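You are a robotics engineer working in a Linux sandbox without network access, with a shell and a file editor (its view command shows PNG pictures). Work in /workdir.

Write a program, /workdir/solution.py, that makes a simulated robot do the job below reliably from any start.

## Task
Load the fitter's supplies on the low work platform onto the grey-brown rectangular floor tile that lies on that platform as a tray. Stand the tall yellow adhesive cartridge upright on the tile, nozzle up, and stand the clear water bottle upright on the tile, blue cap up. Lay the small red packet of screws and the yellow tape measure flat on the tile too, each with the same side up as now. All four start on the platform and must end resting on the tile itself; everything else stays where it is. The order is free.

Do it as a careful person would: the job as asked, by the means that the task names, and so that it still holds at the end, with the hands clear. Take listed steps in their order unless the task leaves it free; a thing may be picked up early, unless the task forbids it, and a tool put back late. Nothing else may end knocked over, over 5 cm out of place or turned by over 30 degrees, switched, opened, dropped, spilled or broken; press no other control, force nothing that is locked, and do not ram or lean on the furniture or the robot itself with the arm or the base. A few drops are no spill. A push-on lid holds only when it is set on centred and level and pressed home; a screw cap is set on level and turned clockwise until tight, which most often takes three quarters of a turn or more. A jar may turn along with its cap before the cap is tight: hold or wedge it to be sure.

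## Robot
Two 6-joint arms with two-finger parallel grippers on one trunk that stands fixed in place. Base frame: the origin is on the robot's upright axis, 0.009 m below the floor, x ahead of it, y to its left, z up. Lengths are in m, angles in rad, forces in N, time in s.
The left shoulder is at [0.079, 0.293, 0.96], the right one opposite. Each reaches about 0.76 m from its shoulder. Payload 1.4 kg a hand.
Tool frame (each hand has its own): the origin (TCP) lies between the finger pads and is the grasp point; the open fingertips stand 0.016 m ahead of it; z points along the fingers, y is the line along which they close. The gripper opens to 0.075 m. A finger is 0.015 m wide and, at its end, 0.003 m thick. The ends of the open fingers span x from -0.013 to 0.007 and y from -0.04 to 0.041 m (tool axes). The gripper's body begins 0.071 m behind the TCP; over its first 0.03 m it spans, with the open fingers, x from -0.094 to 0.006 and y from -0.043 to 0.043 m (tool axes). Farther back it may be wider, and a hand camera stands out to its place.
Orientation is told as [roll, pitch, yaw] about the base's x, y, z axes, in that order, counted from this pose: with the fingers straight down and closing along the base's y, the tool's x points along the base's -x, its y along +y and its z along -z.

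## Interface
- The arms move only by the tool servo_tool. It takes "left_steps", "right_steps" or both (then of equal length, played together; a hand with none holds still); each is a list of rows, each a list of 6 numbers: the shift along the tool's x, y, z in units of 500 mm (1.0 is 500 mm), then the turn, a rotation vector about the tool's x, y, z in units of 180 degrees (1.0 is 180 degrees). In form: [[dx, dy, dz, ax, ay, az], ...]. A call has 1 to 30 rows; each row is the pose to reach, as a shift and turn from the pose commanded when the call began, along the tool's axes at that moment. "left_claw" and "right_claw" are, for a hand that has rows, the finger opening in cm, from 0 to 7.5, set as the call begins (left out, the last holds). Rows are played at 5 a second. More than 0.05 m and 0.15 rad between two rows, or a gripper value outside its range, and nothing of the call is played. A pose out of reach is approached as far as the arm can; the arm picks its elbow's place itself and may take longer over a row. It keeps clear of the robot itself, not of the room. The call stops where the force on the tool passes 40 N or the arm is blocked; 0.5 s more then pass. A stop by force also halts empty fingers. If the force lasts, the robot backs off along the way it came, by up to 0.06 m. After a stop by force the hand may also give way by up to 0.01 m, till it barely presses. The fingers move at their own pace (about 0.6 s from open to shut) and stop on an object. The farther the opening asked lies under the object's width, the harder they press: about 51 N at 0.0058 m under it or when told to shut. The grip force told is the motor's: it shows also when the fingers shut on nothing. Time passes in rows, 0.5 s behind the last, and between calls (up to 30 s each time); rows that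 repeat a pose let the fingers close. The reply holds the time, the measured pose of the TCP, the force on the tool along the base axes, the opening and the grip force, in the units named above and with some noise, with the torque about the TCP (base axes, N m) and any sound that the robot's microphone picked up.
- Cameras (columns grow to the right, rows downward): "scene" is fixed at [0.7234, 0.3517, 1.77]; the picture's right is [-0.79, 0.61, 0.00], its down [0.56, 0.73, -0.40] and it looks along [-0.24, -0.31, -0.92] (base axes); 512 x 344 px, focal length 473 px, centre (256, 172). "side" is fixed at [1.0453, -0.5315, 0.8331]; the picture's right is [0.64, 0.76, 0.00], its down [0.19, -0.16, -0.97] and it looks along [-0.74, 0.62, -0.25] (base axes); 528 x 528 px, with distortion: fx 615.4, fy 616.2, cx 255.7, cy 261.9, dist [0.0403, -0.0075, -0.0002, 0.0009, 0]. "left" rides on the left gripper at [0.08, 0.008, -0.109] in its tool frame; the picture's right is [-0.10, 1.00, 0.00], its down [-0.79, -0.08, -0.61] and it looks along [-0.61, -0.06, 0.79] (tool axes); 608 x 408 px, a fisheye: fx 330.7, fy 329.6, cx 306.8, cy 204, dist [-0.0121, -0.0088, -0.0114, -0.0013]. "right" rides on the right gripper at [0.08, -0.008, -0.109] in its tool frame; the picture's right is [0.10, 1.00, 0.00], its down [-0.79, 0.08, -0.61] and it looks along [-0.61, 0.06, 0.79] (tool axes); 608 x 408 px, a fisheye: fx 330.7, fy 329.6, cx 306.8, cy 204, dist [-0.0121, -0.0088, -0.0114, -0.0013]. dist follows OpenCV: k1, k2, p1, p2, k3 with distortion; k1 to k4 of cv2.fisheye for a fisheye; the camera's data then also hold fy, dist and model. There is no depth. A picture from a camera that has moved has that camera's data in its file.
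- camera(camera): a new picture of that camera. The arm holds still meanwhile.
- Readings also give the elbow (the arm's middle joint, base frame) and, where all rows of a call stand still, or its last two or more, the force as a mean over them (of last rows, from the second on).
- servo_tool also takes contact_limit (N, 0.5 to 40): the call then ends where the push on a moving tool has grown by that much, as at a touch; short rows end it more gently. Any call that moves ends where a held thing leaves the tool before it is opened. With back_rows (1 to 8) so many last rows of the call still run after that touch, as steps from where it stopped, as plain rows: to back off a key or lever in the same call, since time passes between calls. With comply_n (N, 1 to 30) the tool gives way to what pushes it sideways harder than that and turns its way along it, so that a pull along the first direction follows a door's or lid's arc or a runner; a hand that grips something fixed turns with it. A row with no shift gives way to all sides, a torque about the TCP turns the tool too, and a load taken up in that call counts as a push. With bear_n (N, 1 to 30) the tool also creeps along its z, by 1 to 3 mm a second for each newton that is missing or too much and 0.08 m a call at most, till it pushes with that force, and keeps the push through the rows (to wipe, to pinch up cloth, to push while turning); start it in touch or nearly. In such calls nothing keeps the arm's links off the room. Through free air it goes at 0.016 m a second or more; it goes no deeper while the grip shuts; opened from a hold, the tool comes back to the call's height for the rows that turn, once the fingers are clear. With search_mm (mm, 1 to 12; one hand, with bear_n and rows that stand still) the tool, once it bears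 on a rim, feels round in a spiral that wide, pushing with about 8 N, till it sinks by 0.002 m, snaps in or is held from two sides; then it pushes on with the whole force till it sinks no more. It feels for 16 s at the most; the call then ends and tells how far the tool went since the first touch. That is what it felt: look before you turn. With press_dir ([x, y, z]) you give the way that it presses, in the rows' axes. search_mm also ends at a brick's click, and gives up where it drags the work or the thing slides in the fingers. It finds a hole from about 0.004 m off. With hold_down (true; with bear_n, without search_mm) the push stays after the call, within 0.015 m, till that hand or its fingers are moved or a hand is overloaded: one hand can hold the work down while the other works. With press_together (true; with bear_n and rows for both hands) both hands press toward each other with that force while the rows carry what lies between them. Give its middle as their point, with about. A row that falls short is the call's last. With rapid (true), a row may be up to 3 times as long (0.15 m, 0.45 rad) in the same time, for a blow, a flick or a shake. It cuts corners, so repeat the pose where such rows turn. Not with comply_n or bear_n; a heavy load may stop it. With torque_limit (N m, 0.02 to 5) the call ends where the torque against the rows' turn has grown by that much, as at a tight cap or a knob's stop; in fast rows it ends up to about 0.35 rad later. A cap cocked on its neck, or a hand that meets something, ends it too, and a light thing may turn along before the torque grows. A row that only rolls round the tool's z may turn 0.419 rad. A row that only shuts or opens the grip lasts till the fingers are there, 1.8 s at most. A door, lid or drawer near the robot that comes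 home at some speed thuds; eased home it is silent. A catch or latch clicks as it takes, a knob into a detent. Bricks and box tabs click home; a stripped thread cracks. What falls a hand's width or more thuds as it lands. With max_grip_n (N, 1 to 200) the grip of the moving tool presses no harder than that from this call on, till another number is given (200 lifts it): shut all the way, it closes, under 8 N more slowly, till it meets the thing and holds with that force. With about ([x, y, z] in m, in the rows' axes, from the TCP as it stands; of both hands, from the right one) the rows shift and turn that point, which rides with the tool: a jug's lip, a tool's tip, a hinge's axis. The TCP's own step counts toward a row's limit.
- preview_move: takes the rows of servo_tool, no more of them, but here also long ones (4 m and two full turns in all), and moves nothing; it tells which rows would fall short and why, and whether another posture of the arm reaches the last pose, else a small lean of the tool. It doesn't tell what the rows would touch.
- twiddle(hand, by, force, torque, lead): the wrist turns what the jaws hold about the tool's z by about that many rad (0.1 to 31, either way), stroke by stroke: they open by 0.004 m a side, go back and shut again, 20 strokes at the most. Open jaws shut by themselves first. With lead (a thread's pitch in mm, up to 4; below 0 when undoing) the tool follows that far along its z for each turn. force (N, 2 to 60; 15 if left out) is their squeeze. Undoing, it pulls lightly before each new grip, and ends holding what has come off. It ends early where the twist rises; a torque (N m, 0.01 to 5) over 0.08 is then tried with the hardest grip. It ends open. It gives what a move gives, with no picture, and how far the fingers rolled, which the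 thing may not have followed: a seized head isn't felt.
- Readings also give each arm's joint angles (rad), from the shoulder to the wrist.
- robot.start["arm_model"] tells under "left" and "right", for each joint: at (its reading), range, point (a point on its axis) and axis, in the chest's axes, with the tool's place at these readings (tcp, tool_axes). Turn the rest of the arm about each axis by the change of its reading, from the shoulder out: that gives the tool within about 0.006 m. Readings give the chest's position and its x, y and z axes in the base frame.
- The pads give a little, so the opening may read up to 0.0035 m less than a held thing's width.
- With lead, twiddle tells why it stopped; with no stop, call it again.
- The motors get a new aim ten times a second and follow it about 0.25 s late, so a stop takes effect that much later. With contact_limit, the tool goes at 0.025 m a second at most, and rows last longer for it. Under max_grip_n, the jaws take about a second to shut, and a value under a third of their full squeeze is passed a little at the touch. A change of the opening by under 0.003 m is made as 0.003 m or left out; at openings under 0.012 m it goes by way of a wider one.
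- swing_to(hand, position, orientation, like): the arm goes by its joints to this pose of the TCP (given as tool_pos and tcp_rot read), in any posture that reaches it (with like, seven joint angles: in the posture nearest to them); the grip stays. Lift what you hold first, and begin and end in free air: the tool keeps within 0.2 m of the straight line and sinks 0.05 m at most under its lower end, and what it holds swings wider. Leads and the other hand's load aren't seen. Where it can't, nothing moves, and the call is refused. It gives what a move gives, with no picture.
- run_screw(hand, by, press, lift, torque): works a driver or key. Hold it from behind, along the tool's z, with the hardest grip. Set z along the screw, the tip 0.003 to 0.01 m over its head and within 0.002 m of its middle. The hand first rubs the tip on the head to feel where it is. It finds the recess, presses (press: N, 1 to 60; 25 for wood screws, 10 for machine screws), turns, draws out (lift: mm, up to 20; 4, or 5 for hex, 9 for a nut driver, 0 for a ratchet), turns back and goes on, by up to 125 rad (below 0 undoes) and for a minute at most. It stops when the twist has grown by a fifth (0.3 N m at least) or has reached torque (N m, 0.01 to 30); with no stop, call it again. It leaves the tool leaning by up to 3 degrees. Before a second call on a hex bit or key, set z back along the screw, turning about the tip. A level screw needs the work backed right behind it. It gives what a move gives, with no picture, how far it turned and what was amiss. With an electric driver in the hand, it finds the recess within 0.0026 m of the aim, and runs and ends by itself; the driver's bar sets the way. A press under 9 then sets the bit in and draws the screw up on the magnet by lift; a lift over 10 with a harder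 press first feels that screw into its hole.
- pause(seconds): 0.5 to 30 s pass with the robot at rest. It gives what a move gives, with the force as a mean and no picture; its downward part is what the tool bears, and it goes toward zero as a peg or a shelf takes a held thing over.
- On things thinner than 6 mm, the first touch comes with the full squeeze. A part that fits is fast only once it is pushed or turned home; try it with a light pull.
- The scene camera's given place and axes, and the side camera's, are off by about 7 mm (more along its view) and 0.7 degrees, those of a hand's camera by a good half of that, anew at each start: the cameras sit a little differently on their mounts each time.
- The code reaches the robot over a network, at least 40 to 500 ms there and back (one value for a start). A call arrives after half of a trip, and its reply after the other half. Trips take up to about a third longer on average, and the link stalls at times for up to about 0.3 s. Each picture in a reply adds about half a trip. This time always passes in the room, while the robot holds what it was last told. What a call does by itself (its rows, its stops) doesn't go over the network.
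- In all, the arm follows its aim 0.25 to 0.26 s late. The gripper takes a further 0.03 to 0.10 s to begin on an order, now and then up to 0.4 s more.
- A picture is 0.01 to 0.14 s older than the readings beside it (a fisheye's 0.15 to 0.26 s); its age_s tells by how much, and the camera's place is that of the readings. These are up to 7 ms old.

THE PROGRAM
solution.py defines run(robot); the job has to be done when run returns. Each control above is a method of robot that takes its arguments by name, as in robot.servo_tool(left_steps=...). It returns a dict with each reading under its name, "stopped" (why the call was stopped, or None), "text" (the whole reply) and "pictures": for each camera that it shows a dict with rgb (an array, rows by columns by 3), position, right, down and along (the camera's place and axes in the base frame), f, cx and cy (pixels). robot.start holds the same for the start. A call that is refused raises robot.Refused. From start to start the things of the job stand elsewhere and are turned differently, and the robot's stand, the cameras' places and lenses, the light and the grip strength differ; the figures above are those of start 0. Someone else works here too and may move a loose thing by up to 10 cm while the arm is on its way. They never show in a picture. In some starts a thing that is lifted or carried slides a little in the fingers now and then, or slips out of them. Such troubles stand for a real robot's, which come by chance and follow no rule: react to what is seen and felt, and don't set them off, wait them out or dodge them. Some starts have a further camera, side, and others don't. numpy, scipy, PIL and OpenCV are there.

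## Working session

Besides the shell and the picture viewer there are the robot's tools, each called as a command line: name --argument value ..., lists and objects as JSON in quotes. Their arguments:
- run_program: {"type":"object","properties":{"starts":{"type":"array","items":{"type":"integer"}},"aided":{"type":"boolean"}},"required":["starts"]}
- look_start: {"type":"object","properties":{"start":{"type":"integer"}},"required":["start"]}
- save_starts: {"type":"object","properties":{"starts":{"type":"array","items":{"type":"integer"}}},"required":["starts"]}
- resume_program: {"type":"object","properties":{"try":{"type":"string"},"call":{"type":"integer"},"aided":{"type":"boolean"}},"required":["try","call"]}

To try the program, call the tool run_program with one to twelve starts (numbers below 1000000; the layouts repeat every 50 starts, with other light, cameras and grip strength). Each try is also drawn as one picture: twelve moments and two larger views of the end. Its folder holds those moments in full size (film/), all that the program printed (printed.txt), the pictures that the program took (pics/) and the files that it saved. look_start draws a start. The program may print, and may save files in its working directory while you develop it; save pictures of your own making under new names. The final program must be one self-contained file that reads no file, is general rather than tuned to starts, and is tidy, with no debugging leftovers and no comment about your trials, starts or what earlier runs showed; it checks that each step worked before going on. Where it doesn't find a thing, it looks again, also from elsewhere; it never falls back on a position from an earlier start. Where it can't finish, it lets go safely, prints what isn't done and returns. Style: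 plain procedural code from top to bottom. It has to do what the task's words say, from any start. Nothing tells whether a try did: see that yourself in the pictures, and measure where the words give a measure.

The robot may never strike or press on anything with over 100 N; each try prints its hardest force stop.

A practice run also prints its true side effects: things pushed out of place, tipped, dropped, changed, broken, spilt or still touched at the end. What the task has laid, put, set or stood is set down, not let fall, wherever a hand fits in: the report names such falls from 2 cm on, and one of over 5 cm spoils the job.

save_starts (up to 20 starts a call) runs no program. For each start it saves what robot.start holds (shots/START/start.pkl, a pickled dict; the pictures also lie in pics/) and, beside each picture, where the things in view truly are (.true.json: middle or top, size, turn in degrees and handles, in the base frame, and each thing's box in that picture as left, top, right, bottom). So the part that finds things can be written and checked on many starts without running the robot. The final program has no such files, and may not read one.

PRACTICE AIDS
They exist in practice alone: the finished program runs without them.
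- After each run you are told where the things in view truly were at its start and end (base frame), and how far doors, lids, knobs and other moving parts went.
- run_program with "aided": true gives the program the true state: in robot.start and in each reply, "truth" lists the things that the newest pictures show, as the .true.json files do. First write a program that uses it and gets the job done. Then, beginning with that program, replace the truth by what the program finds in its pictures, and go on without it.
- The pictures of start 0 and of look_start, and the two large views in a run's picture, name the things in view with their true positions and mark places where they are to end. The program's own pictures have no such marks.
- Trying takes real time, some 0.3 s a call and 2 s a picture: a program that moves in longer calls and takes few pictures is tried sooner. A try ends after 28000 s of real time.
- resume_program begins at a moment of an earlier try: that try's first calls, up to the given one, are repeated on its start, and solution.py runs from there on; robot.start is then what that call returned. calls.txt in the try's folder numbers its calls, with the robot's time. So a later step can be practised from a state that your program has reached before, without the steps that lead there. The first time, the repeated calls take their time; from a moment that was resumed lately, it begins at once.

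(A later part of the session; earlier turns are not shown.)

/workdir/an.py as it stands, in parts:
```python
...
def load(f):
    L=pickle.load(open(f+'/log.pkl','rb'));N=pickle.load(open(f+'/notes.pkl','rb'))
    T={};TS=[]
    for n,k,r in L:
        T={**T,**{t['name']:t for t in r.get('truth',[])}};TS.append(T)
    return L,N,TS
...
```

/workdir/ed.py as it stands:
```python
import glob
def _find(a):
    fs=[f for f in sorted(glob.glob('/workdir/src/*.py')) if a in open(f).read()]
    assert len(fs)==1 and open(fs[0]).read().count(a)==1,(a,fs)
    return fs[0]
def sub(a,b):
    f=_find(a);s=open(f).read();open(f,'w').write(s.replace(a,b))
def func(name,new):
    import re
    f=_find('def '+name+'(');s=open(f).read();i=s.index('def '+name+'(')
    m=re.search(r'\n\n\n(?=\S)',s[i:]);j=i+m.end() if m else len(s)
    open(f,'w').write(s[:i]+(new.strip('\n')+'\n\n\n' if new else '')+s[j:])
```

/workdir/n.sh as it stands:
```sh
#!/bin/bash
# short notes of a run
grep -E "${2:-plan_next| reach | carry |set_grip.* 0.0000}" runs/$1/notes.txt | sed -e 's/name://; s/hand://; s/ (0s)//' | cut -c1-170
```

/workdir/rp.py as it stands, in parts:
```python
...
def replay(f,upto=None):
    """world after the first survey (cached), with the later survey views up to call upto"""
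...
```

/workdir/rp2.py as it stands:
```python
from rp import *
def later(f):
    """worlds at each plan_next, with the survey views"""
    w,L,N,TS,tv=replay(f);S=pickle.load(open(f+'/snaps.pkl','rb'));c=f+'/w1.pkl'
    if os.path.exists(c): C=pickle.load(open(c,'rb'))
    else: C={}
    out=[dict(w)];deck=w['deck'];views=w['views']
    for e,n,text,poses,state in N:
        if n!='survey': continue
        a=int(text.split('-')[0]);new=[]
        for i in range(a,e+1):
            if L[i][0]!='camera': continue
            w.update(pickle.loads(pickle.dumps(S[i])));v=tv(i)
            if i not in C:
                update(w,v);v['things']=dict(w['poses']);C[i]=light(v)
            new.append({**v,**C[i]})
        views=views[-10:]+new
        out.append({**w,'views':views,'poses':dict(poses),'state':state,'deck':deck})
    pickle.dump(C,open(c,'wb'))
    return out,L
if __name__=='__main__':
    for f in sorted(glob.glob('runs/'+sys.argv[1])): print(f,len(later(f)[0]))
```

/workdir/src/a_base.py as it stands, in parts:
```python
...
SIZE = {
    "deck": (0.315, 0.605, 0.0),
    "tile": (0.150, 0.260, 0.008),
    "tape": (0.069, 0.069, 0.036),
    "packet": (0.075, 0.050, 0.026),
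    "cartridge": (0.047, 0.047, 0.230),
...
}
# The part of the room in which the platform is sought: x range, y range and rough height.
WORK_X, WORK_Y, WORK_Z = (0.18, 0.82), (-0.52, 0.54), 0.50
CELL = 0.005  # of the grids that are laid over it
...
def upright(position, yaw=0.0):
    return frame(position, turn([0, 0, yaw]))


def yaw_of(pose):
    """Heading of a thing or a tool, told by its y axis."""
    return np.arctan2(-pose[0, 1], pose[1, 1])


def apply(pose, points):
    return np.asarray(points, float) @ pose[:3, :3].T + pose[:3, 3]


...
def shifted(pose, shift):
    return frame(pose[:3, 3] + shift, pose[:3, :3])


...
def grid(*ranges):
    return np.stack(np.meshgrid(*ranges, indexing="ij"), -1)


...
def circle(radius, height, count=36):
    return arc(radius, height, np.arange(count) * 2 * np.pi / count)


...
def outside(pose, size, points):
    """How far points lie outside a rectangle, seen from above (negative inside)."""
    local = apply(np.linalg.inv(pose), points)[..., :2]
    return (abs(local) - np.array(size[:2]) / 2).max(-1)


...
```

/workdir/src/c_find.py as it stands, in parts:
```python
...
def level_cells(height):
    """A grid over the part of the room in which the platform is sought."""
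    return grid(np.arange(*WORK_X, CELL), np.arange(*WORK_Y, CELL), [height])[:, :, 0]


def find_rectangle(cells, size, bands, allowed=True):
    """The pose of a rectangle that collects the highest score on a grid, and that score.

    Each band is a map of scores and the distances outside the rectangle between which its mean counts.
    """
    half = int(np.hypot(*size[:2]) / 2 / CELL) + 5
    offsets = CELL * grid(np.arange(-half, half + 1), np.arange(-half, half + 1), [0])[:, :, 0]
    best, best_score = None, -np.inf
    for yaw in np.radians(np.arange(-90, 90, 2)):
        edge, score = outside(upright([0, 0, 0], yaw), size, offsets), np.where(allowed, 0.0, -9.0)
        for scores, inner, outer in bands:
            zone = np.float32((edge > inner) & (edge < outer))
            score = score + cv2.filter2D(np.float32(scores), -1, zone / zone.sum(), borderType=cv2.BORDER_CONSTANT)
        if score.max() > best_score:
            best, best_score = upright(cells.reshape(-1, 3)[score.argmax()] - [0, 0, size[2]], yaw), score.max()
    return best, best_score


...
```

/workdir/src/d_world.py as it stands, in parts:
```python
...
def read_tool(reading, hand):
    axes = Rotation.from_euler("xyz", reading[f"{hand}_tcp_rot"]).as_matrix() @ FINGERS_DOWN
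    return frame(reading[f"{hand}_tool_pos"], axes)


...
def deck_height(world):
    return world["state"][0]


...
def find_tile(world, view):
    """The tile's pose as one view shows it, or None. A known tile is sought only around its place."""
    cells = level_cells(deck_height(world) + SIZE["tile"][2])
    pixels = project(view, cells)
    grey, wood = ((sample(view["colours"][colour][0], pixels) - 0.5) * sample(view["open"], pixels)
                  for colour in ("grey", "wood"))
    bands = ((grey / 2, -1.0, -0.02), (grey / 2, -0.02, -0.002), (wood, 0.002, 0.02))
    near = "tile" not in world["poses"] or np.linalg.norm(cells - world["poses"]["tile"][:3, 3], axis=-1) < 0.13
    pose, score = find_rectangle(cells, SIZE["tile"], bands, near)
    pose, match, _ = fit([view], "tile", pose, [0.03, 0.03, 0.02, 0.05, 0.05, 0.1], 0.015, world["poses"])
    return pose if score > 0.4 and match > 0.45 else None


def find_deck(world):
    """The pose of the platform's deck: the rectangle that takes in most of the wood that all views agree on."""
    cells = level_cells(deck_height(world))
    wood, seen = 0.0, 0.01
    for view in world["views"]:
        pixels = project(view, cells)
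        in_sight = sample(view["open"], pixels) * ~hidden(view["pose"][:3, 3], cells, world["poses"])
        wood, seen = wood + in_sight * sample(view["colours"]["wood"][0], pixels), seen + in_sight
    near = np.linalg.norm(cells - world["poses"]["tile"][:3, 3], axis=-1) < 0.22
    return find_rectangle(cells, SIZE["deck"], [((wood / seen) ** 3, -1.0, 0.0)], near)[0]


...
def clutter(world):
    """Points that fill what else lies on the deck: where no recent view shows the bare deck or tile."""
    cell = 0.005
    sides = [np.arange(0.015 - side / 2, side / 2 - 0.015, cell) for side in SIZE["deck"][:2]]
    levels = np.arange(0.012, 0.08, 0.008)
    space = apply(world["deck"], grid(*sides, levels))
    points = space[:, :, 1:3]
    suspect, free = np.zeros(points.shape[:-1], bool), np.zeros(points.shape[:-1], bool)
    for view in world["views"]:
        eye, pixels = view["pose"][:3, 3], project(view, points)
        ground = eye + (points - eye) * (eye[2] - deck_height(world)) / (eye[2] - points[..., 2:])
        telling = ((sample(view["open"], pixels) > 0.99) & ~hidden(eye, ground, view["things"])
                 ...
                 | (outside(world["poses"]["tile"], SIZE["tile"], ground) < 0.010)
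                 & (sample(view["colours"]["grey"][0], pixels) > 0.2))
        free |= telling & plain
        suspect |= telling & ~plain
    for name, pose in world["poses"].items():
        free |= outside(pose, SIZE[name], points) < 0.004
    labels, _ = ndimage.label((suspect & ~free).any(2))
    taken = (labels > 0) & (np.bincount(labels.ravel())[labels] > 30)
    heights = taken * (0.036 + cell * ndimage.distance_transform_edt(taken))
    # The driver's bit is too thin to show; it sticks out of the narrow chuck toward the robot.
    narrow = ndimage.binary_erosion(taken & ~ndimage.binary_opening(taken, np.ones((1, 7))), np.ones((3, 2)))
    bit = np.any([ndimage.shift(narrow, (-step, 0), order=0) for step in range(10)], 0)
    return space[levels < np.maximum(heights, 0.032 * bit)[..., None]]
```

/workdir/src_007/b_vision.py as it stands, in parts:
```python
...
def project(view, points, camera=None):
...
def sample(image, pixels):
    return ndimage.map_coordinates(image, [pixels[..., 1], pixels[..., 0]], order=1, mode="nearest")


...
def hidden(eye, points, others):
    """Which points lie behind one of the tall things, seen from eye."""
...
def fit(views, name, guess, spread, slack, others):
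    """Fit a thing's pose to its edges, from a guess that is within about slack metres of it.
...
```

View /workdir/v/p.png

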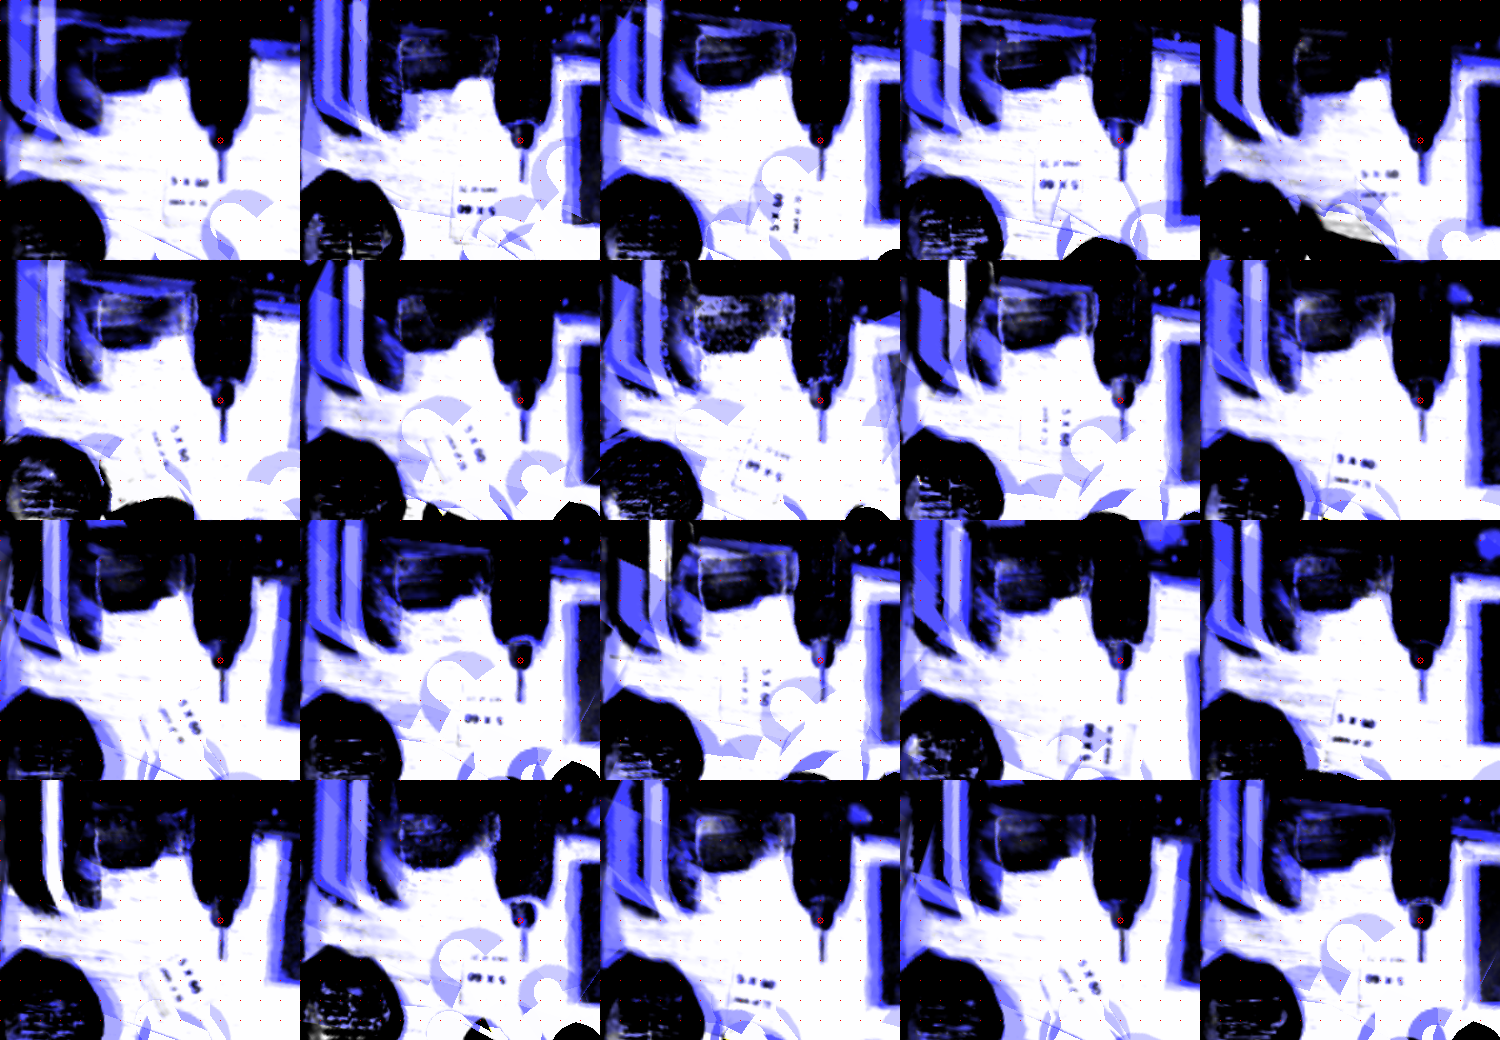

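```bash
cd /workdir && cat ev.py; python ev.py '00[567]*'; python an.py 007_start19 134 146 bottle
```

```text
from an import *
# events of aided runs: moves by others, slides in the hand, stops, placing errors
for f in sorted(sum([glob.glob('runs/'+a) for a in sys.argv[1:]],[])):
    L,N,TS=load(f);out=[];held=None
    g=lambda i,n:[v for k,v in TS[i].items() if NAMES.get(k)==n]
    for i in range(1,len(L)):
        n,k,r=L[i]
        h='left' if 'left_steps' in k else 'right'
        if r.get('stopped'): out.append('%d STOP %s'%(i,r['stopped'][:70]))
        if n=='servo_tool' and h+'_claw' in k:
            if k[h+'_claw']==0 and not held:
                P=read_tool(r,h);held=min([x for x in THINGS if g(i,x)],key=lambda x:np.linalg.norm((g(i,x)[0]['centre']-P[:3,3])[:2]));rel=None;i0=i;mt=0;w0=r[h+'_grip_width']
            elif held and k[h+'_claw']>0:
                a,b=g(i-1,held)[0],g(i,held)[0]
                out.append('%d-%d %s%s w%.0f t%d,%d d%.0f'%(i0,i,held[:2],h[0].upper(),w0*1000,mt,a['tilt'],1000*(a['centre'][2]-b['centre'][2])));held=None;continue
        for x in ('tile',)+THINGS:
            if not g(i-1,x): continue
            a,b=g(i-1,x)[0],g(i,x)[0];d=np.subtract(b['centre'],a['centre'])
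            if x==held:
                if n!='servo_tool': continue
                P=read_tool(r,h);q=turn([0,0,-yaw_of(P)])@(b['centre']-P[:3,3]);mt=max(mt,b['tilt'])
                if rel is not None and np.linalg.norm(q-rel)>.007: out.append('%d SLIDE %s %s tilt %d'%(i,x[:2],((q-rel)*1000).round(),b['tilt']))
                rel=q
            elif np.linalg.norm(d)>.004: out.append('%d MOVED %s %s tilt %d%s'%(i,x[:2],(d*1000).round(),b['tilt'],' tcp-dist %.0f'%(1000*np.linalg.norm(np.subtract(r[h+'_tool_pos'],a['centre']))) if n=='servo_tool' else ''))
    print(f[5:],'; '.join(out))
005_start1 35-47 taR w70 t1,1 d1; 70-83 caR w47 t1,1 d0; 110 SLIDE bo [3. 6. 5.] tilt 0; 107-128 boR w60 t2,0 d1; 153-170 paL w50 t11,10 d5
005_start2 28 MOVED ta [ 21. -22.   0.] tilt 0 tcp-dist 53; 50-62 taR w68 t1,1 d1; 156-170 caR w47 t3,3 d537; 171 MOVED ca [125.  -9. -88.] tilt 90 tcp-dist 732; 221-235 boR w30 t1,1 d1; 290-306 paL w49 t13,13 d8
005_start3 36-49 caR w47 t1,1 d1; 71-86 boR w30 t1,1 d1; 114 SLIDE pa [ 8. 13.  1.] tilt 1; 115 SLIDE pa [-14.  -9.  -1.] tilt 1; 111-123 paL w49 t1,1 d1; 148-169 taR w68 t1,0 d0; 194-207 taR w68 t1,1 d1; 208 MOVED ta [-3. -4.  0.] tilt 0 tcp-dist 38
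005_start4 35-48 taR w70 t1,1 d1; 72-87 caR w48 t1,0 d0; 112-124 boR w60 t1,0 d0; 125 MOVED bo [-4.  0.  0.] tilt 0 tcp-dist 71; 147-199 paR w51 t10,9 d4
005_start5 36-48 taR w68 t1,1 d0; 72-84 caR w47 t1,1 d0; 123-142 boR w61 t1,0 d0; 167-182 paL w50 t5,1 d1; 207-219 paL w49 t1,0 d0
005_start6 37-50 taR w68 t1,1 d1; 51 MOVED ta [-6.  0.  0.] tilt 0 tcp-dist 39; 74-86 caR w48 t1,0 d1; 108-122 boR w30 t3,2 d1; 151 SLIDE pa [-7.  7.  6.] tilt 5; 148-203 paR w52 t10,1 d1; 204 MOVED ta [-8.  4.  0.] tilt 0 tcp-dist 72; 204 MOVED pa [-11.   2.   0.] tilt 0 tcp-dist 38; 227-242 taR w70 t1,1 d1
006_start10 40-57 taR w70 t1,1 d1; 80-97 caR w48 t1,1 d0; 128 SLIDE bo [6. 5. 1.] tilt 2; 122-137 boR w31 t2,0 d0; 169-188 paL w49 t5,3 d2
006_start12 49-66 taR w69 t1,1 d1; 67 MOVED ta [-2. -4.  0.] tilt 0 tcp-dist 46; 113 SLIDE ca [ 9.  0. -3.] tilt 0; 108-125 caR w48 t1,1 d0; 152-167 boL w30 t1,0 d0; 199-220 paL w49 t1,0 d0; 221 MOVED pa [-6.  6.  0.] tilt 0 tcp-dist 40; 249 SLIDE pa [ 5. 11.  4.] tilt 1; 244-258 paR w49 t2,1 d0
006_start13 38-55 taR w68 t1,0 d0; 78-99 caR w47 t2,1 d0; 123-139 boL w30 t1,1 d0; 155 MOVED pa [-67. -16.   0.] tilt 0 tcp-dist 53; 181-201 paL w49 t1,0 d0; 202 MOVED pa [-8.  6.  0.] tilt 0 tcp-dist 42; 226-241 paR w49 t2,1 d0
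006_start17 79-95 taR w70 t1,0 d0; 118-133 caR w47 t1,1 d0; 155-169 boR w33 t1,1 d0; 199 SLIDE pa [9. 0. 2.] tilt 0; 193-211 paL w48 t1,0 d0; 212 MOVED pa [-5.  5.  0.] tilt 0 tcp-dist 52; 236-253 paR w48 t1,0 d0
006_start19 
006_start7 91-124 taR w68 t2,0 d0; 125 MOVED ta [-5. -3.  0.] tilt 0 tcp-dist 45; 151-168 taR w68 t3,2 d1; 197-215 taR w68 t2,0 d0; 216 MOVED ta [-4.  1.  0.] tilt 0 tcp-dist 38; 245 STOP stopped in row 8 (right hand): the held thing left the tool; the comma; 245 SLIDE ca [-31.  29. -52.] tilt 0; 240-248 caR w47 t0,0 d0; 277-310 caL w47 t4,1 d0; 334-351 caL w47 t1,1 d0; 374-388 boR w30 t1,1 d0; 422-438 paL w49 t1,0 d0; 439 MOVED pa [-3.  6.  0.] tilt 0 tcp-dist 40
006_start8 27 MOVED ta [14. 63.  0.] tilt 0 tcp-dist 49; 49-67 taR w68 t1,1 d0; 89-102 caR w48 t1,0 d0; 125-141 boR w29 t2,1 d1; 172 SLIDE pa [ 3.  4. -8.] tilt 0; 183 SLIDE pa [-1. -5.  7.] tilt 1; 165-192 paL w49 t2,0 d0; 193 MOVED pa [-4.  0.  0.] tilt 0 tcp-dist 41; 226 SLIDE pa [  4.   3. -11.] tilt 4; 235 SLIDE pa [-5. -4. 12.] tilt 2; 219-248 paL w49 t5,2 d2; 249 MOVED pa [-4.  0.  0.] tilt 0 tcp-dist 50; 276 STOP stopped in row 5 (left hand): the held thing left the tool; the comman; 276 SLIDE pa [ -9.   1. -28.] tilt 0; 273-279 paL w49 t0,0 d0; 309 SLIDE pa [ 4.  3. -9.] tilt 1; 320 SLIDE pa [-5. -4. 12.] tilt 1; 303-330 paL w49 t1,0 d0; 380 SLIDE pa [-2. -5.  9.] tilt 1; 357-390 paL w49 t1,0 d0; 427 SLIDE pa [  6.   3. -14.] tilt 1; 437 SLIDE pa [-10.   9.  -1.] tilt 2; 440 SLIDE pa [ 2. -4.  7.] tilt 1; 421-452 paL w49 t3,0 d0; 482 SLIDE pa [  5.   2. -12.] tilt 1; 496 SLIDE pa [-1. -5.  7.] tilt 1; 476-505 paL w49 t1,0 d0; 540 SLIDE pa [  5.   3. -12.] tilt 1; 550 SLIDE pa [-8.  5.  3.] tilt 1; 534-564 paL w49 t1,0 d0; 595 SLIDE pa [  7.   3. -15.] tilt 5; 603 SLIDE pa [-5.  6.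  2.] tilt 5; 605 SLIDE pa [-3. -6.  9.] tilt 4; 589-617 paL w49 t5,3 d2; 650 SLIDE pa [  4.   3. -12.] tilt 0; 662 SLIDE pa [-11.   6.  -2.] tilt 1; 664 SLIDE pa [-2. -5.  6.] tilt 2; 644-680 paL w49 t2,1 d1; 711 SLIDE pa [  1.   4. -20.] tilt 16; 725 SLIDE pa [-6. -2.  6.] tilt 5; 726 SLIDE pa [2. 1. 7.] tilt 7; 705-738 paL w49 t16,2 d1; 769 SLIDE pa [  5.   4. -10.] tilt 1; 773 SLIDE pa [ 7. -2.  7.] tilt 0; 775 SLIDE pa [ 7. -2.  6.] tilt 0; 776 SLIDE pa [-5.  4. -5.] tilt 1; 782 SLIDE pa [-2. -6.  8.] tilt 0; 763-791 paL w49 t1,0 d0
006_start9 75 STOP stopped in row 17 (right hand): the held thing left the tool; the comm; 75 SLIDE ta [-34.   9. -30.] tilt 0; 69-78 taR w68 t1,0 d0; 105-122 taR w68 t1,0 d0; 148 SLIDE ca [-10.   3. -39.] tilt 2; 145-171 caR w47 t5,4 d0; 172 MOVED ca [ 5.  5. -1.] tilt 2 tcp-dist 96; 194-225 caR w47 t2,1 d1; 263-282 caR w47 t1,1 d1; 312 SLIDE bo [ -1.   2. -12.] tilt 1; 306-334 boR w30 t4,3 d2; 363 STOP stopped in row 4 (right hand): the held thing left the tool; the comma; 363 SLIDE bo [-31.   0. -53.] tilt 0; 360-366 boR w29 t0,0 d0; 388-417 boR w30 t2,1 d1; 440-455 boR w29 t1,1 d1; 483-500 paL w48 t1,0 d0; 501 MOVED pa [-2.  5.  0.] tilt 0 tcp-dist 46
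007_start19 38-58 taR w69 t1,0 d0; 85-107 caR w48 t1,0 d0; 141 STOP stopped in row 12 (right hand): the held thing left the tool; the comm; 141 SLIDE bo [ 168.  348. -629.] tilt 90; 142 SLIDE bo [ 8.  6. -1.] tilt 90; 143 SLIDE bo [ -1.   1. -26.] tilt 90; 145 SLIDE bo [ 7. -0.  3.] tilt 90; 146 SLIDE bo [ 0.  0. -7.] tilt 90; 147 SLIDE bo [ 0. -0. -7.] tilt 90; 148 SLIDE bo [ 1. -2. -7.] tilt 90; 149 SLIDE bo [ 26.   1. -38.] tilt 90; 136-150 boR w30 t90,90 d0; 206 STOP stopped in row 16 (left hand): the held thing left the tool; the comma; 206 SLIDE pa [-13.  25. -66.] tilt 10; 208 SLIDE pa [  2.  -2. -24.] tilt 10; 212 SLIDE pa [ 0.  1. -8.] tilt 10; 213 SLIDE pa [-0. -1. -7.] tilt 10; 214 SLIDE pa [ 19.  -1. -78.] tilt 10; 215 SLIDE pa [  1.  -3. -81.] tilt 10; 199-216 paL w52 t10,10 d0; 364 SLIDE pa [ 6.  5. -2.] tilt 9; 359-381 paL w51 t10,1 d0; 383 MOVED pa [-5.  4.  0.] tilt 0 tcp-dist 15; 384 MOVED pa [-4.  3.  0.] tilt 0 tcp-dist 21; 440-461 paR w48 t1,0 d0
007_start2 47-66 taR w68 t1,1 d1; 92-111 caR w47 t1,0 d0; 138-160 boR w30 t1,1 d1; 179 MOVED pa [-66.  37.   0.] tilt 0 tcp-dist 52; 180 MOVED pa [-5.  3.  0.] tilt 0; 209 SLIDE pa [-0.  8. -1.] tilt 1; 213 SLIDE pa [ 9.  1. -0.] tilt 1; 204-228 paL w49 t1,0 d0
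007_start57 50 MOVED ta [ 18. -51.   0.] tilt 0 tcp-dist 48; 74-95 taR w70 t1,0 d0; 121-142 caR w47 t1,1 d0; 169-191 boR w30 t1,0 d0; 222-244 paL w48 t1,0 d0
007_start58 28 MOVED ta [-7. 72.  0.] tilt 0 tcp-dist 52; 52-77 taR w68 t1,0 d0; 103-122 caR w48 t1,0 d0; 149-170 boR w29 t1,0 d0; 197-222 paL w49 t1,0 d0; 260 SLIDE pa [3. 8. 6.] tilt 0; 253-279 paR w48 t1,0 d0
007_start59 35-54 taR w70 t1,1 d0; 80-101 caR w47 t1,0 d0; 128-151 boR w29 t1,1 d0; 180-206 paL w48 t8,0 d0; 208 MOVED pa [-1.  4.  0.] tilt 0 tcp-dist 22
007_start7 35-55 taR w70 t1,1 d0; 82-104 caR w47 t1,1 d0; 130-152 boR w29 t1,0 d0; 179 MOVED pa [-70. -68.   0.] tilt 0 tcp-dist 48; 201-220 paL w49 t1,1 d0
007_start8 40 SLIDE ta [-2.  2. -7.] tilt 1; 35-54 taR w70 t1,1 d0; 81-101 caR w48 t1,0 d0; 127-150 boR w29 t1,1 d0; 185 STOP stopped in row 10 (left hand): the held thing left the tool; the comma; 185 SLIDE pa [-12.  20. -30.] tilt 0; 187 SLIDE pa [  2.   1. -26.] tilt 0; 190 SLIDE pa [ 0. -1. -8.] tilt 0; 192 SLIDE pa [-2. -0. -9.] tilt 0; 193 SLIDE pa [ 22.  -1. -77.] tilt 0; 194 SLIDE pa [  -1.   -3. -118.] tilt 0; 180-195 paL w49 t0,0 d0; 215-234 paL w49 t1,0 d0
007_start9 35-54 taR w68 t1,1 d1; 80-102 caR w47 t1,1 d1; 130-152 boR w30 t1,0 d0; 179-200 paL w48 t1,0 d0
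134 r 2 cmd [ 1.7  3.  -0.4] pos [449.  120.2 719.4] F [-2.5, -4.0, 2.6] w 64.8  ([0.453, 0.109, 0.602], 0)
135 r 2 cmd [-4.  -3.2 -5.1] pos [447.  118.8 716.7] F [1.1, 0.7, 1.1] w 64.8  ([0.453, 0.109, 0.602], 0)
136 r 7 cmd [0. 0. 0.] pos [447.  118.3 716.3] F [-1.9, -1.8, 2.4] w 29.6  ([0.453, 0.109, 0.602], 0)
137 camera right
138 r 6 cmd [18.3 20.1 40.5] pos [448.3 118.7 718.4] F [-2.9, -1.6, -3.0] w 29.6  ([0.453, 0.109, 0.602], 0)
139 r 4 cmd [ 2.4  1.9 30.3] pos [446.4 117.5 740. ] F [4.3, 4.1, -7.1] w 29.6  ([0.45, 0.106, 0.623], 1)
140 camera right
141 r 16 cmd [  70.3 -116.1    4.5] pos [534.7  47.6 769.8] F [0.8, 0.9, 0.3] w 0.0 stopped in row 12 (right hand): the held thing left the tool; the commanded pose is now the measured one ([0.469, 0.416, 0.024], 90)
142 r 7 cmd [0. 0. 0.] pos [534.6  47.7 769.9] F [0.4, 0.8, 0.1] w 0.0  ([0.471, 0.425, 0.023], 90)
143 r 5 cmd [ 2.3  1.2 36.1] pos [535.4  47.2 795.9] F [0.0, 1.2, -1.8] w 0.0  ([0.471, 0.425, 0.023], 90)
144 r 2 cmd [-2.1 -1.6  1.2] pos [535.9  47.6 802.3] F [8.5, 5.6, -3.4] w 0.0  ([0.471, 0.425, 0.023], 90)
145 r 2 cmd [-4.4 -3.3 -1.4] pos [531.   44.3 799.7] F [4.3, 3.7, -1.5] w 0.0  ([0.471, 0.425, 0.023], 90)
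146 r 2 cmd [1.2 0.2 8.1] pos [531.6  44.1 807. ] F [4.7, 4.3, -1.3] w 0.0  ([0.471, 0.425, 0.023], 90)
```

```bash
cd /workdir && python an.py 007_start59 182 206 packet | grep -v camera; cat pe.py; python pe.py '007*'
```

```text
182 l 3 cmd [ 7.4 -3.  11.9] pos [488.5 120.4 517.8] F [1.0, -0.7, -2.7] w 48.4  ([0.495, 0.119, 0.513], 0)
183 l 5 cmd [ 0.4  0.1 28. ] pos [488.3 120.3 542.8] F [2.1, -1.2, -5.9] w 48.4  ([0.495, 0.119, 0.538], 0)
185 l 8 cmd [ 20.6 -57.2 -11. ] pos [496.5 103.8 541. ] F [-4.9, 8.8, 4.7] w 48.4  ([0.503, 0.107, 0.536], 8)
187 l 7 cmd [  7.  -45.7  11.4] pos [505.3  61.  545.4] F [-5.8, 8.3, 5.4] w 48.4  ([0.512, 0.063, 0.54], 1)
189 l 8 cmd [ 11.4 -59.9   7. ] pos [523.6 -38.6 567.4] F [-4.7, 4.1, 3.5] w 48.4  ([0.53, -0.041, 0.562], 7)
191 l 7 cmd [ -4.2  45.1 -18. ] pos [525.   -6.4 549.5] F [-3.9, 3.3, 3.5] w 48.4  ([0.53, -0.01, 0.544], 1)
193 l 3 cmd [-3.2 10.9 -5.1] pos [524.2   0.5 547.1] F [-2.0, 2.2, 3.2] w 48.4  ([0.529, -0.004, 0.542], 0)
197 l 2 cmd [ 0.9 -1.  -6.9] pos [524.8  -0.1 538.8] F [-3.4, 3.6, 3.9] w 48.4  ([0.53, -0.004, 0.533], 0)
198 l 2 cmd [ 0.4  1.3 -5.2] pos [525.2   0.5 535.3] F [-3.5, 2.2, 3.1] w 48.4  ([0.53, -0.004, 0.53], 0)
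199 l 2 cmd [-2.3  2.1 -6.3] pos [525.1   0.5 530.6] F [-4.8, 3.0, 4.5] w 48.4  ([0.53, -0.004, 0.526], 1)
200 l 2 cmd [-2.   2.7 -6.1] pos [525.2   0.5 526.3] F [-5.8, 3.1, 5.5] w 48.4  ([0.53, -0.004, 0.521], 0)
201 l 2 cmd [-1.3  1.6 -3.7] pos [525.2   0.6 526.2] F [-3.3, 1.8, 5.4] w 48.4  ([0.53, -0.004, 0.521], 0)
202 l 2 cmd [-1.4  1.5 -3.6] pos [525.6   0.6 525.9] F [-4.5, 2.1, 7.6] w 48.4  ([0.531, -0.004, 0.521], 0)
203 l 2 cmd [ 3.  -3.4  5.8] pos [526.1   0.8 526.5] F [3.7, -2.6, 0.2] w 48.4  ([0.531, -0.004, 0.521], 0)
205 l 3 cmd [-7.6  4.7 -7.6] pos [525.6   1.  526. ] F [1.7, -1.6, 3.7] w 48.4  ([0.531, -0.004, 0.521], 0)
206 l 7 cmd [0. 0. 0.] pos [522.5   3.4 523.3] F [-1.1, 0.5, 2.1] w 63.5  ([0.531, -0.004, 0.521], 0)
from an import *
# placing errors: estimate after the next survey minus target
for f in sorted(sum([glob.glob('runs/'+a) for a in sys.argv[1:]],[])):
    N=pickle.load(open(f+'/notes.pkl','rb'));o='';tg=None;ok=False
    for i,n,text,poses,state in N:
        if n=='plan_next' and 'target' in text:
            nm=text.split('name:')[1].split()[0];h=text.split('hand:')[1][0];tg=np.array(text.split('target:[')[1].split()[:2],float);ok=False
        if n=='carry': ok=True
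        if n=='transfer' and ok and nm in poses: a=poses[nm][:2,3]*1000-tg
        if n=='survey' and ok and nm in poses: o+=' %s%s(%.0f %.0f|%.0f %.0f)'%(nm[:2],h.upper(),*a,*(poses[nm][:2,3]*1000-tg));ok=False
    print(f[5:],o)
007_start19  taR(4 0|4 0) caR(4 1|3 1) paL(4 1|-2 46) paL(-0 -1|-2 4) paR(3 1|3 1)
007_start2  taR(6 2|9 3) caR(7 2|6 2) boR(-0 -1|-2 -0) paL(2 -1|3 -2)
007_start57  taR(4 1|6 2) caR(7 -0|6 0) boR(1 1|1 1) paL(1 -0|5 -3)
007_start58  taR(2 1|4 -0) caR(2 -0|4 0) boR(5 2|4 -1) paL(1 -1|-0 -0) paR(2 0|5 -2)
007_start59  taR(4 1|4 -1) caR(3 1|1 -0) boR(3 2|-1 -2) paL(-1 1|2 0)
007_start7  taR(6 0|7 -1) caR(6 0|2 -1) boR(3 1|2 -0) paL(3 -2|6 -3)
007_start8  taR(4 1|5 -1) caR(2 2|3 -1) boR(2 -1|-1 -1) paL(2 -1|-77 77) paL(5 -4|8 -5)
007_start9  taR(6 1|8 5) caR(5 3|5 2) boR(5 5|3 5) paL(3 -0|5 -2)
```

```bash
cd /workdir && cat > t_miss.py <<'E'
from an import *
for f in sorted(glob.glob('runs/007*')):
    L,N,TS=load(f);o=[];prev=L[0][2]
    for i in range(1,len(L)):
        n,k,r=L[i]
        if n!='servo_tool': continue
        h='left' if 'left_steps' in k else 'right'
        if r[h+'_grasp_force']>5 and prev[h+'_grasp_force']>5 and r[h+'_grip_width']>.01 and L[i+1][0]=='camera':
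            P0,P=read_tool(prev,h),read_tool(r,h);c=P0[:3,:3]@k[h+'_steps'][-1][:3]*500;d=(P-P0)[:3,3]*1000
            if np.linalg.norm(c)>25: o.append('%.0f'%np.linalg.norm((c-d)[:2]))
        prev=r
    print(f[5:],' '.join(o))
E
python t_miss.py; ./n.sh 007_start7 'carry_path' | sed -n '2p;4p'; python an.py 007_start7 41 55 tape | grep -v camera;  python an.py 007_start7 90 104 cartridge | grep -v camera
```

```text
007_start19 3 5 3 2 9 7 5 4 2 3 1 7 1
007_start2 3 3 2 1 9 7 1 9 7 1 5 1
007_start57 8 9 2 1 8 8 4 7 8 0 3 7
007_start58 6 4 2 1 6 4 1 6 6 7 12 5 12 5 0
007_start59 1 2 3 2 10 6 3 8 7 1 44 4 40 11
007_start7 2 5 2 0 11 8 3 8 8 0 5 2
007_start8 2 5 2 2 5 7 4 7 8 2 0 7 1
007_start9 0 4 2 0 10 7 3 6 5 2 0 7
38-37 carry_path tape [357 -65 530 y39 t37] 0.2600 -> ([357 -65 557 y39 t37] [459 -126 557 y18 t37] [561 -187 557 y-3 t37])
85-84 carry_path cartridge [367 39 681 y48 t40] 0.2600 -> ([367 39 707 y48 t40] [434 -73 707 y31 t40] [501 -185 707 y15 t40])
42 r 15 cmd [ 72.3 -99.1  -4.8] pos [ 563.7 -187.   559.7] F [-4.4, -0.5, 1.7] w 69.7  ([0.569, -0.186, 0.55], 0)
46 r 2 cmd [-1.  -0.3 -7.7] pos [ 560.3 -187.4  550.9] F [-3.9, -1.3, 1.0] w 69.7  ([0.566, -0.187, 0.541], 1)
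47 r 2 cmd [ 3.1  1.5 -5.6] pos [ 563.5 -187.   545.2] F [-2.8, -0.5, 2.0] w 69.7  ([0.569, -0.187, 0.535], 1)
48 r 2 cmd [-1.1 -0.6 -5.6] pos [ 563.5 -186.8  541.4] F [-3.8, -0.8, 1.6] w 69.7  ([0.569, -0.187, 0.532], 0)
49 r 2 cmd [-2.   1.1 -4.6] pos [ 564.7 -186.3  541.1] F [-4.2, -1.0, 4.2] w 69.7  ([0.571, -0.187, 0.532], 0)
50 r 2 cmd [-4.  -0.1 -4.9] pos [ 567.  -184.6  541. ] F [-3.9, -1.5, 4.7] w 69.7  ([0.574, -0.186, 0.532], 1)
51 r 2 cmd [-9.3 -0.5 -6.2] pos [ 566.7 -184.4  540.7] F [1.4, 0.0, 3.7] w 69.7  ([0.574, -0.186, 0.532], 1)
52 r 3 cmd [11.4  1.2 10.3] pos [ 567.8 -186.   541.1] F [-3.4, 0.0, 5.0] w 69.7  ([0.574, -0.186, 0.532], 1)
54 r 4 cmd [-15.2  -3.3 -11.8] pos [ 567.2 -186.2  540.5] F [-1.6, -1.0, 4.7] w 69.7  ([0.574, -0.186, 0.532], 1)
55 r 7 cmd [0. 0. 0.] pos [ 567.6 -185.8  541.1] F [-0.3, -0.6, 0.8] w 75.1  ([0.574, -0.186, 0.532], 0)
91 r 2 cmd [-7.3 -1.7 -7.1] pos [ 502.1 -184.6  710.9] F [0.2, 0.3, -2.1] w 47.3  ([0.501, -0.184, 0.648], 0)
95 r 2 cmd [ 2.   0.4 -6.3] pos [ 498.3 -186.   701.1] F [-2.5, 0.1, -1.1] w 47.3  ([0.497, -0.186, 0.638], 1)
96 r 2 cmd [ 4.3  1.7 -5.4] pos [ 506.1 -183.3  697.6] F [-3.8, -0.1, -1.7] w 47.3  ([0.506, -0.183, 0.634], 0)
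97 r 2 cmd [-8.2 -3.1 -8. ] pos [ 502.1 -185.9  691.7] F [1.3, 0.8, -1.7] w 47.3  ([0.502, -0.185, 0.629], 0)
98 r 2 cmd [ 1.8  2.6 -2.7] pos [ 503.7 -184.5  691.7] F [-4.2, -0.8, -0.1] w 47.3  ([0.503, -0.184, 0.629], 0)
99 r 2 cmd [-1.5 -0.4 -3.5] pos [ 504.8 -184.2  691.4] F [-4.2, -1.5, 2.0] w 47.3  ([0.504, -0.184, 0.629], 0)
100 r 2 cmd [-4.6  0.8 -4.1] pos [ 505.1 -182.4  691.2] F [-4.8, -1.2, 2.5] w 47.3  ([0.505, -0.184, 0.629], 1)
101 r 3 cmd [7.4 0.6 8.5] pos [ 505.7 -182.7  691.8] F [-2.4, -0.7, -0.3] w 47.3  ([0.505, -0.184, 0.629], 1)
103 r 5 cmd [-23.2  -6.1 -18.7] pos [ 505.7 -182.7  690.8] F [-1.7, -0.3, 5.0] w 47.3  ([0.506, -0.184, 0.629], 1)
104 r 7 cmd [0. 0. 0.] pos [ 506.1 -182.6  691.4] F [0.1, -0.1, -0.9] w 75.1  ([0.504, -0.184, 0.629], 0)
```

```bash
cd /workdir && cat > e5.py <<'E'
from ed import *
func('find_rectangle','''
def find_shape(cells, boxes, bands, allowed=True):
    """The pose of a flat shape that collects the highest score on a grid, and that score.

    The shape is made of boxes: the x of their middle, length and width. Each band is a map of scores and
    the distances outside the shape between which its mean counts.
    """
    half = int(max(np.hypot(abs(x) + length / 2, width / 2) for x, length, width, *_ in boxes) / CELL) + 5
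    offsets = CELL * grid(np.arange(-half, half + 1), np.arange(-half, half + 1), [0])[:, :, 0]
    best, best_score = None, -np.inf
    for yaw in np.radians(np.arange(-90, 90 if len(boxes) == 1 else 270, 2)):
        edge = np.min([outside(upright([0, 0, 0], yaw) @ upright([x, 0, 0]), size, offsets) for x, *size in boxes], 0)
        score = np.where(allowed, 0.0, -9.0)
        for scores, inner, outer in bands:
            zone = np.float32((edge > inner) & (edge < outer))
            score = score + cv2.filter2D(np.float32(scores), -1, zone / zone.sum(), borderType=cv2.BORDER_CONSTANT)
        if score.max() > best_score:
            best, best_score = upright(cells.reshape(-1, 3)[score.argmax()], yaw), score.max()
    return best, best_score
''')
sub('''    pose, score = find_rectangle(cells, SIZE["tile"], bands, near)
    pose, match, _ = fit([view], "tile", pose, [0.03, 0.03, 0.02, 0.05, 0.05, 0.1], 0.015, world["poses"])
''','''    top, score = find_shape(cells, [(0.0, *SIZE["tile"])], bands, near)
    guess = shifted(top, [0, 0, -SIZE["tile"][2]])
    pose, match, _ = fit([view], "tile", guess, [0.03, 0.03, 0.02, 0.05, 0.05, 0.1], 0.015, world["poses"])
''')
func('find_deck','''
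def wood_seen(world, points):
    """The share of the recent views that show the deck's wood at or behind these points."""
    wood, seen = 0.0, 0.01
    for view in world["views"]:
        pixels = project(view, points)
        in_sight = sample(view["open"], pixels) * ~hidden(view["pose"][:3, 3], points, view["things"])
        wood, seen = wood + in_sight * sample(view["colours"]["wood"][0], pixels), seen + in_sight
    return wood / seen


def find_deck(world):
    """The pose of the platform's deck: the rectangle around the tile that takes in the most wood."""
    cells = level_cells(deck_height(world))
    near = np.linalg.norm(cells - world["poses"]["tile"][:3, 3], axis=-1) < 0.25
    return find_shape(cells, [(0.0, *SIZE["deck"])], [(wood_seen(world, cells) ** 3, -1.0, 0.0)], near)[0]


def driver_nose(world):
    """Points on the impact driver's head, chuck and bit, found by their outline; none if it doesn't show."""
    cells = level_cells(deck_height(world) + DRIVER_AXIS)
    wood = wood_seen(world, cells) - 0.5
    on_deck = outside(world["deck"], SIZE["deck"], cells) < -0.04
    pose, score = find_shape(cells, DRIVER_NOSE, [(-wood, -0.008, 0.0), (wood, 0.002, 0.010)], on_deck)
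    points = [circle(width / 2, along, 12)[:, ::-1] for x, length, width in DRIVER_NOSE
              for along in x + np.linspace(-0.5, 0.5, 8) * length]
    world["dbg"] = pose, score
    return apply(pose, np.vstack(points)) if score > 0.45 else np.zeros((0, 3))
''')
sub('''    # The driver's bit is too thin to show; it sticks out of the narrow chuck toward the robot.
    narrow = ndimage.binary_erosion(taken & ~ndimage.binary_opening(taken, np.ones((1, 7))), np.ones((3, 2)))
    bit = np.any([ndimage.shift(narrow, (-step, 0), order=0) for step in range(10)], 0)
    return space[levels < np.maximum(heights, 0.032 * bit)[..., None]]
''','''    return np.vstack([space[levels < heights[..., None]], driver_nose(world)])
''')
sub('''    cell = 0.005
    sides = [np.arange(0.015 - side / 2, side / 2 - 0.015, cell) for side in SIZE["deck"][:2]]''','''    sides = [np.arange(0.018 - side / 2, side / 2 - 0.018, CELL) for side in SIZE["deck"][:2]]''')
sub('0.036 + cell *','0.036 + CELL *')
sub('''# The part of the room in''','''# The impact driver's bit, chuck and head (x of the middle, length, diameter), and the height of their axis as it lies.
DRIVER_NOSE, DRIVER_AXIS = ((-0.027, 0.032, 0.006), (0.004, 0.030, 0.020), (0.042, 0.046, 0.054)), 0.029
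# The part of the room in''')
E
python e5.py; cat > t_bit.py <<'E'
from rp2 import *
for f in sorted(glob.glob('runs/00[567]*')):
    w,L,N,TS,tv=replay(f)
    ch=TS[30].get('impact driver chuck');P=upright(ch['centre'],np.arctan2(-ch['axis'][1],-ch['axis'][0]));o=''
    for w in (later(f)[0][:8] if '007' in f else [w]):
        t=time.time();driver_nose(w);p,s=w['dbg'];d=apply(np.linalg.inv(P)@p,[-.042,0,0])*1000+[42,0,0]
        o+=' (%.0f %.0f %.0f° %.2f)'%(*d[:2],np.degrees(yaw_of(np.linalg.inv(P)@p)),s)
    print(f[5:],o)
print(time.time()-t)
E
python t_bit.py
```

```text
005_start1  (2 -5 3° 0.60)
005_start2  (3 1 -1° 0.58)
005_start3  (2 -2 1° 0.62)
005_start4  (-0 -0 -1° 0.57)
005_start5  (4 -2 -0° 0.62)
005_start6  (2 -2 -0° 0.58)
006_start10  (-3 -4 2° 0.61)
006_start12  (1 -4 1° 0.62)
006_start13  (0 -5 0° 0.61)
006_start17  (-84 -127 95° 0.61)
006_start19  (5 -4 -1° 0.56)
006_start7  (3 -5 1° 0.60)
006_start8  (3 -4 1° 0.61)
006_start9  (6 4 -3° 0.58)
007_start19  (-95 -160 91° 0.56) (-95 -160 91° 0.57) (5 1 -1° 0.55) (5 1 -1° 0.57) (5 1 -1° 0.59) (0 1 -1° 0.62) (5 1 -1° 0.62) (5 1 -1° 0.64)
007_start2  (3 1 -1° 0.57) (3 1 -1° 0.57) (3 -0 1° 0.59) (3 -0 1° 0.59) (3 -0 1° 0.59) (3 1 -1° 0.61) (3 1 -1° 0.61)
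007_start57  (3 -5 1° 0.60) (3 -5 1° 0.61) (3 -5 1° 0.61) (3 -5 1° 0.61) (3 -5 1° 0.60) (3 -5 1° 0.61) (3 -5 1° 0.60) (3 -5 1° 0.60)
007_start58  (3 -4 1° 0.60) (3 -4 1° 0.60) (3 -4 1° 0.61) (3 -4 1° 0.61) (3 -4 1° 0.61) (3 -4 1° 0.62) (3 -4 1° 0.63)
007_start59  (6 -1 -3° 0.58) (6 -1 -3° 0.59) (6 -4 1° 0.60) (6 -4 1° 0.60) (1 -4 1° 0.49)
007_start7  (3 -5 1° 0.60) (3 -5 1° 0.60) (3 -5 1° 0.62) (3 -5 1° 0.62) (3 -5 1° 0.62) (3 -5 1° 0.64) (3 -5 1° 0.65)
007_start8  (3 -4 1° 0.62) (3 -4 1° 0.63) (3 -4 1° 0.63) (3 -4 1° 0.63) (3 -4 1° 0.62) (3 -4 1° 0.64)
007_start9  (1 4 -3° 0.57) (1 4 -3° 0.59) (1 4 -3° 0.60) (1 4 -3° 0.61) (1 4 -3° 0.61)
0.5951359272003174
```

```bash
cd /workdir && cat > t_bit.py <<'E'
from rp2 import *
N1=DRIVER_NOSE;N2=N1[:2]+((0.055,0.072,0.054),)
V=[(N1,lambda w:[(-w,-.008,0),(w,.002,.010)]),
(N2,lambda w:[(-w,-.008,0),(w,.002,.010)]),
(N1,lambda w:[(-w,-.006,0),(-w,-1,0),(w,.002,.010),(w,.01,.025)]),
(N2,lambda w:[(-w,-.006,0),(-w,-1,0),(w,.002,.010),(w,.01,.025)]),
(N1,lambda w:[(-w,-.006,0),(-w,-1,-.006),(w,.002,.012)]),]
for f in sorted(glob.glob('runs/00[567]*'))[4::]:
    w,L,N,TS,tv=replay(f)
    ch=TS[30].get('impact driver chuck');o=''
    cells = level_cells(deck_height(w) + DRIVER_AXIS)[40:110,30:170];ws=wood_seen(w,cells)
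    on=outside(w["deck"], SIZE["deck"], cells) < -0.04;near=np.linalg.norm(cells-ch['centre'],axis=-1)<.02
    for wood in (ws-.5,ws**3-.5):
      for b,fn in V:
        o+=' %.2f/%.2f'%(find_shape(cells,b,fn(wood),near)[1],find_shape(cells,b,fn(wood),on&~near)[1])
      o+=' |'
    print(f[5:],o)
E
python t_bit.py
```

```text
005_start5  0.62/0.56 0.56/0.41 1.30/1.18 1.16/0.95 1.12/0.97 | 0.59/0.56 0.52/0.48 1.20/1.18 1.06/0.93 1.09/0.97 |
005_start6  0.58/0.47 0.55/0.38 1.22/1.05 1.13/0.86 1.08/0.91 | 0.60/0.45 0.55/0.40 1.21/1.03 1.09/0.84 1.12/0.92 |
006_start10  0.61/0.56 0.53/0.48 1.26/1.16 1.12/1.07 1.10/0.98 | 0.56/0.56 0.49/0.43 1.16/1.12 1.03/0.98 1.07/0.97 |
006_start12  0.62/0.51 0.61/0.56 1.35/1.20 1.28/1.25 1.14/0.99 | 0.62/0.49 0.57/0.53 1.37/1.14 1.24/1.16 1.16/0.97 |
006_start13  0.61/0.60 0.54/0.50 1.26/1.19 1.17/1.14 1.10/0.98 | 0.60/0.61 0.52/0.44 1.20/1.20 1.09/0.99 1.10/1.01 |
006_start17  0.53/0.61 0.50/0.41 1.20/1.23 1.12/1.08 1.03/0.99 | 0.55/0.61 0.53/0.43 1.24/1.20 1.12/0.96 1.07/1.00 |
006_start19  0.56/0.55 0.51/0.46 1.19/1.28 1.08/1.05 1.05/1.02 | 0.59/0.56 0.52/0.50 1.17/1.25 1.04/1.01 1.08/1.00 |
006_start7  0.60/0.52 0.55/0.42 1.27/1.17 1.16/0.93 1.11/1.01 | 0.60/0.49 0.53/0.41 1.22/1.08 1.09/0.91 1.10/0.97 |
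006_start8  0.61/0.56 0.54/0.47 1.31/1.24 1.17/1.03 1.12/1.04 | 0.60/0.54 0.54/0.47 1.29/1.17 1.15/1.03 1.13/1.03 |
006_start9  0.58/0.54 0.51/0.44 1.21/1.04 1.09/0.88 1.07/0.92 | 0.58/0.51 0.51/0.45 1.17/1.04 1.05/0.88 1.08/0.95 |
007_start19  0.56/0.56 0.51/0.45 1.19/1.28 1.08/1.04 1.04/1.02 | 0.59/0.58 0.53/0.49 1.18/1.27 1.05/1.00 1.08/1.01 |
007_start2  0.57/0.43 0.52/0.44 1.23/0.97 1.13/0.98 1.07/0.94 | 0.55/0.40 0.51/0.41 1.21/0.92 1.10/0.93 1.07/0.91 |
007_start57  0.60/0.46 0.53/0.50 1.27/1.04 1.13/1.03 1.11/0.96 | 0.58/0.41 0.51/0.46 1.21/0.94 1.08/0.95 1.09/0.90 |
007_start58  0.60/0.55 0.53/0.51 1.28/1.26 1.15/1.15 1.09/1.05 | 0.60/0.53 0.54/0.55 1.28/1.23 1.13/1.20 1.12/1.03 |
007_start59  0.58/0.50 0.52/0.45 1.19/1.07 1.07/0.93 1.07/0.97 | 0.64/0.50 0.57/0.44 1.19/1.00 1.06/0.93 1.13/0.94 |
007_start7  0.60/0.51 0.54/0.41 1.26/1.15 1.15/0.92 1.10/1.00 | 0.60/0.47 0.53/0.43 1.22/1.05 1.09/0.90 1.11/0.95 |
007_start8  0.62/0.57 0.55/0.48 1.32/1.25 1.18/1.04 1.12/1.05 | 0.61/0.55 0.54/0.48 1.31/1.18 1.16/1.05 1.14/1.03 |
007_start9  0.57/0.53 0.54/0.44 1.20/1.04 1.09/0.89 1.08/0.93 | 0.60/0.50 0.53/0.44 1.15/1.02 1.05/0.91 1.11/0.95 |
```

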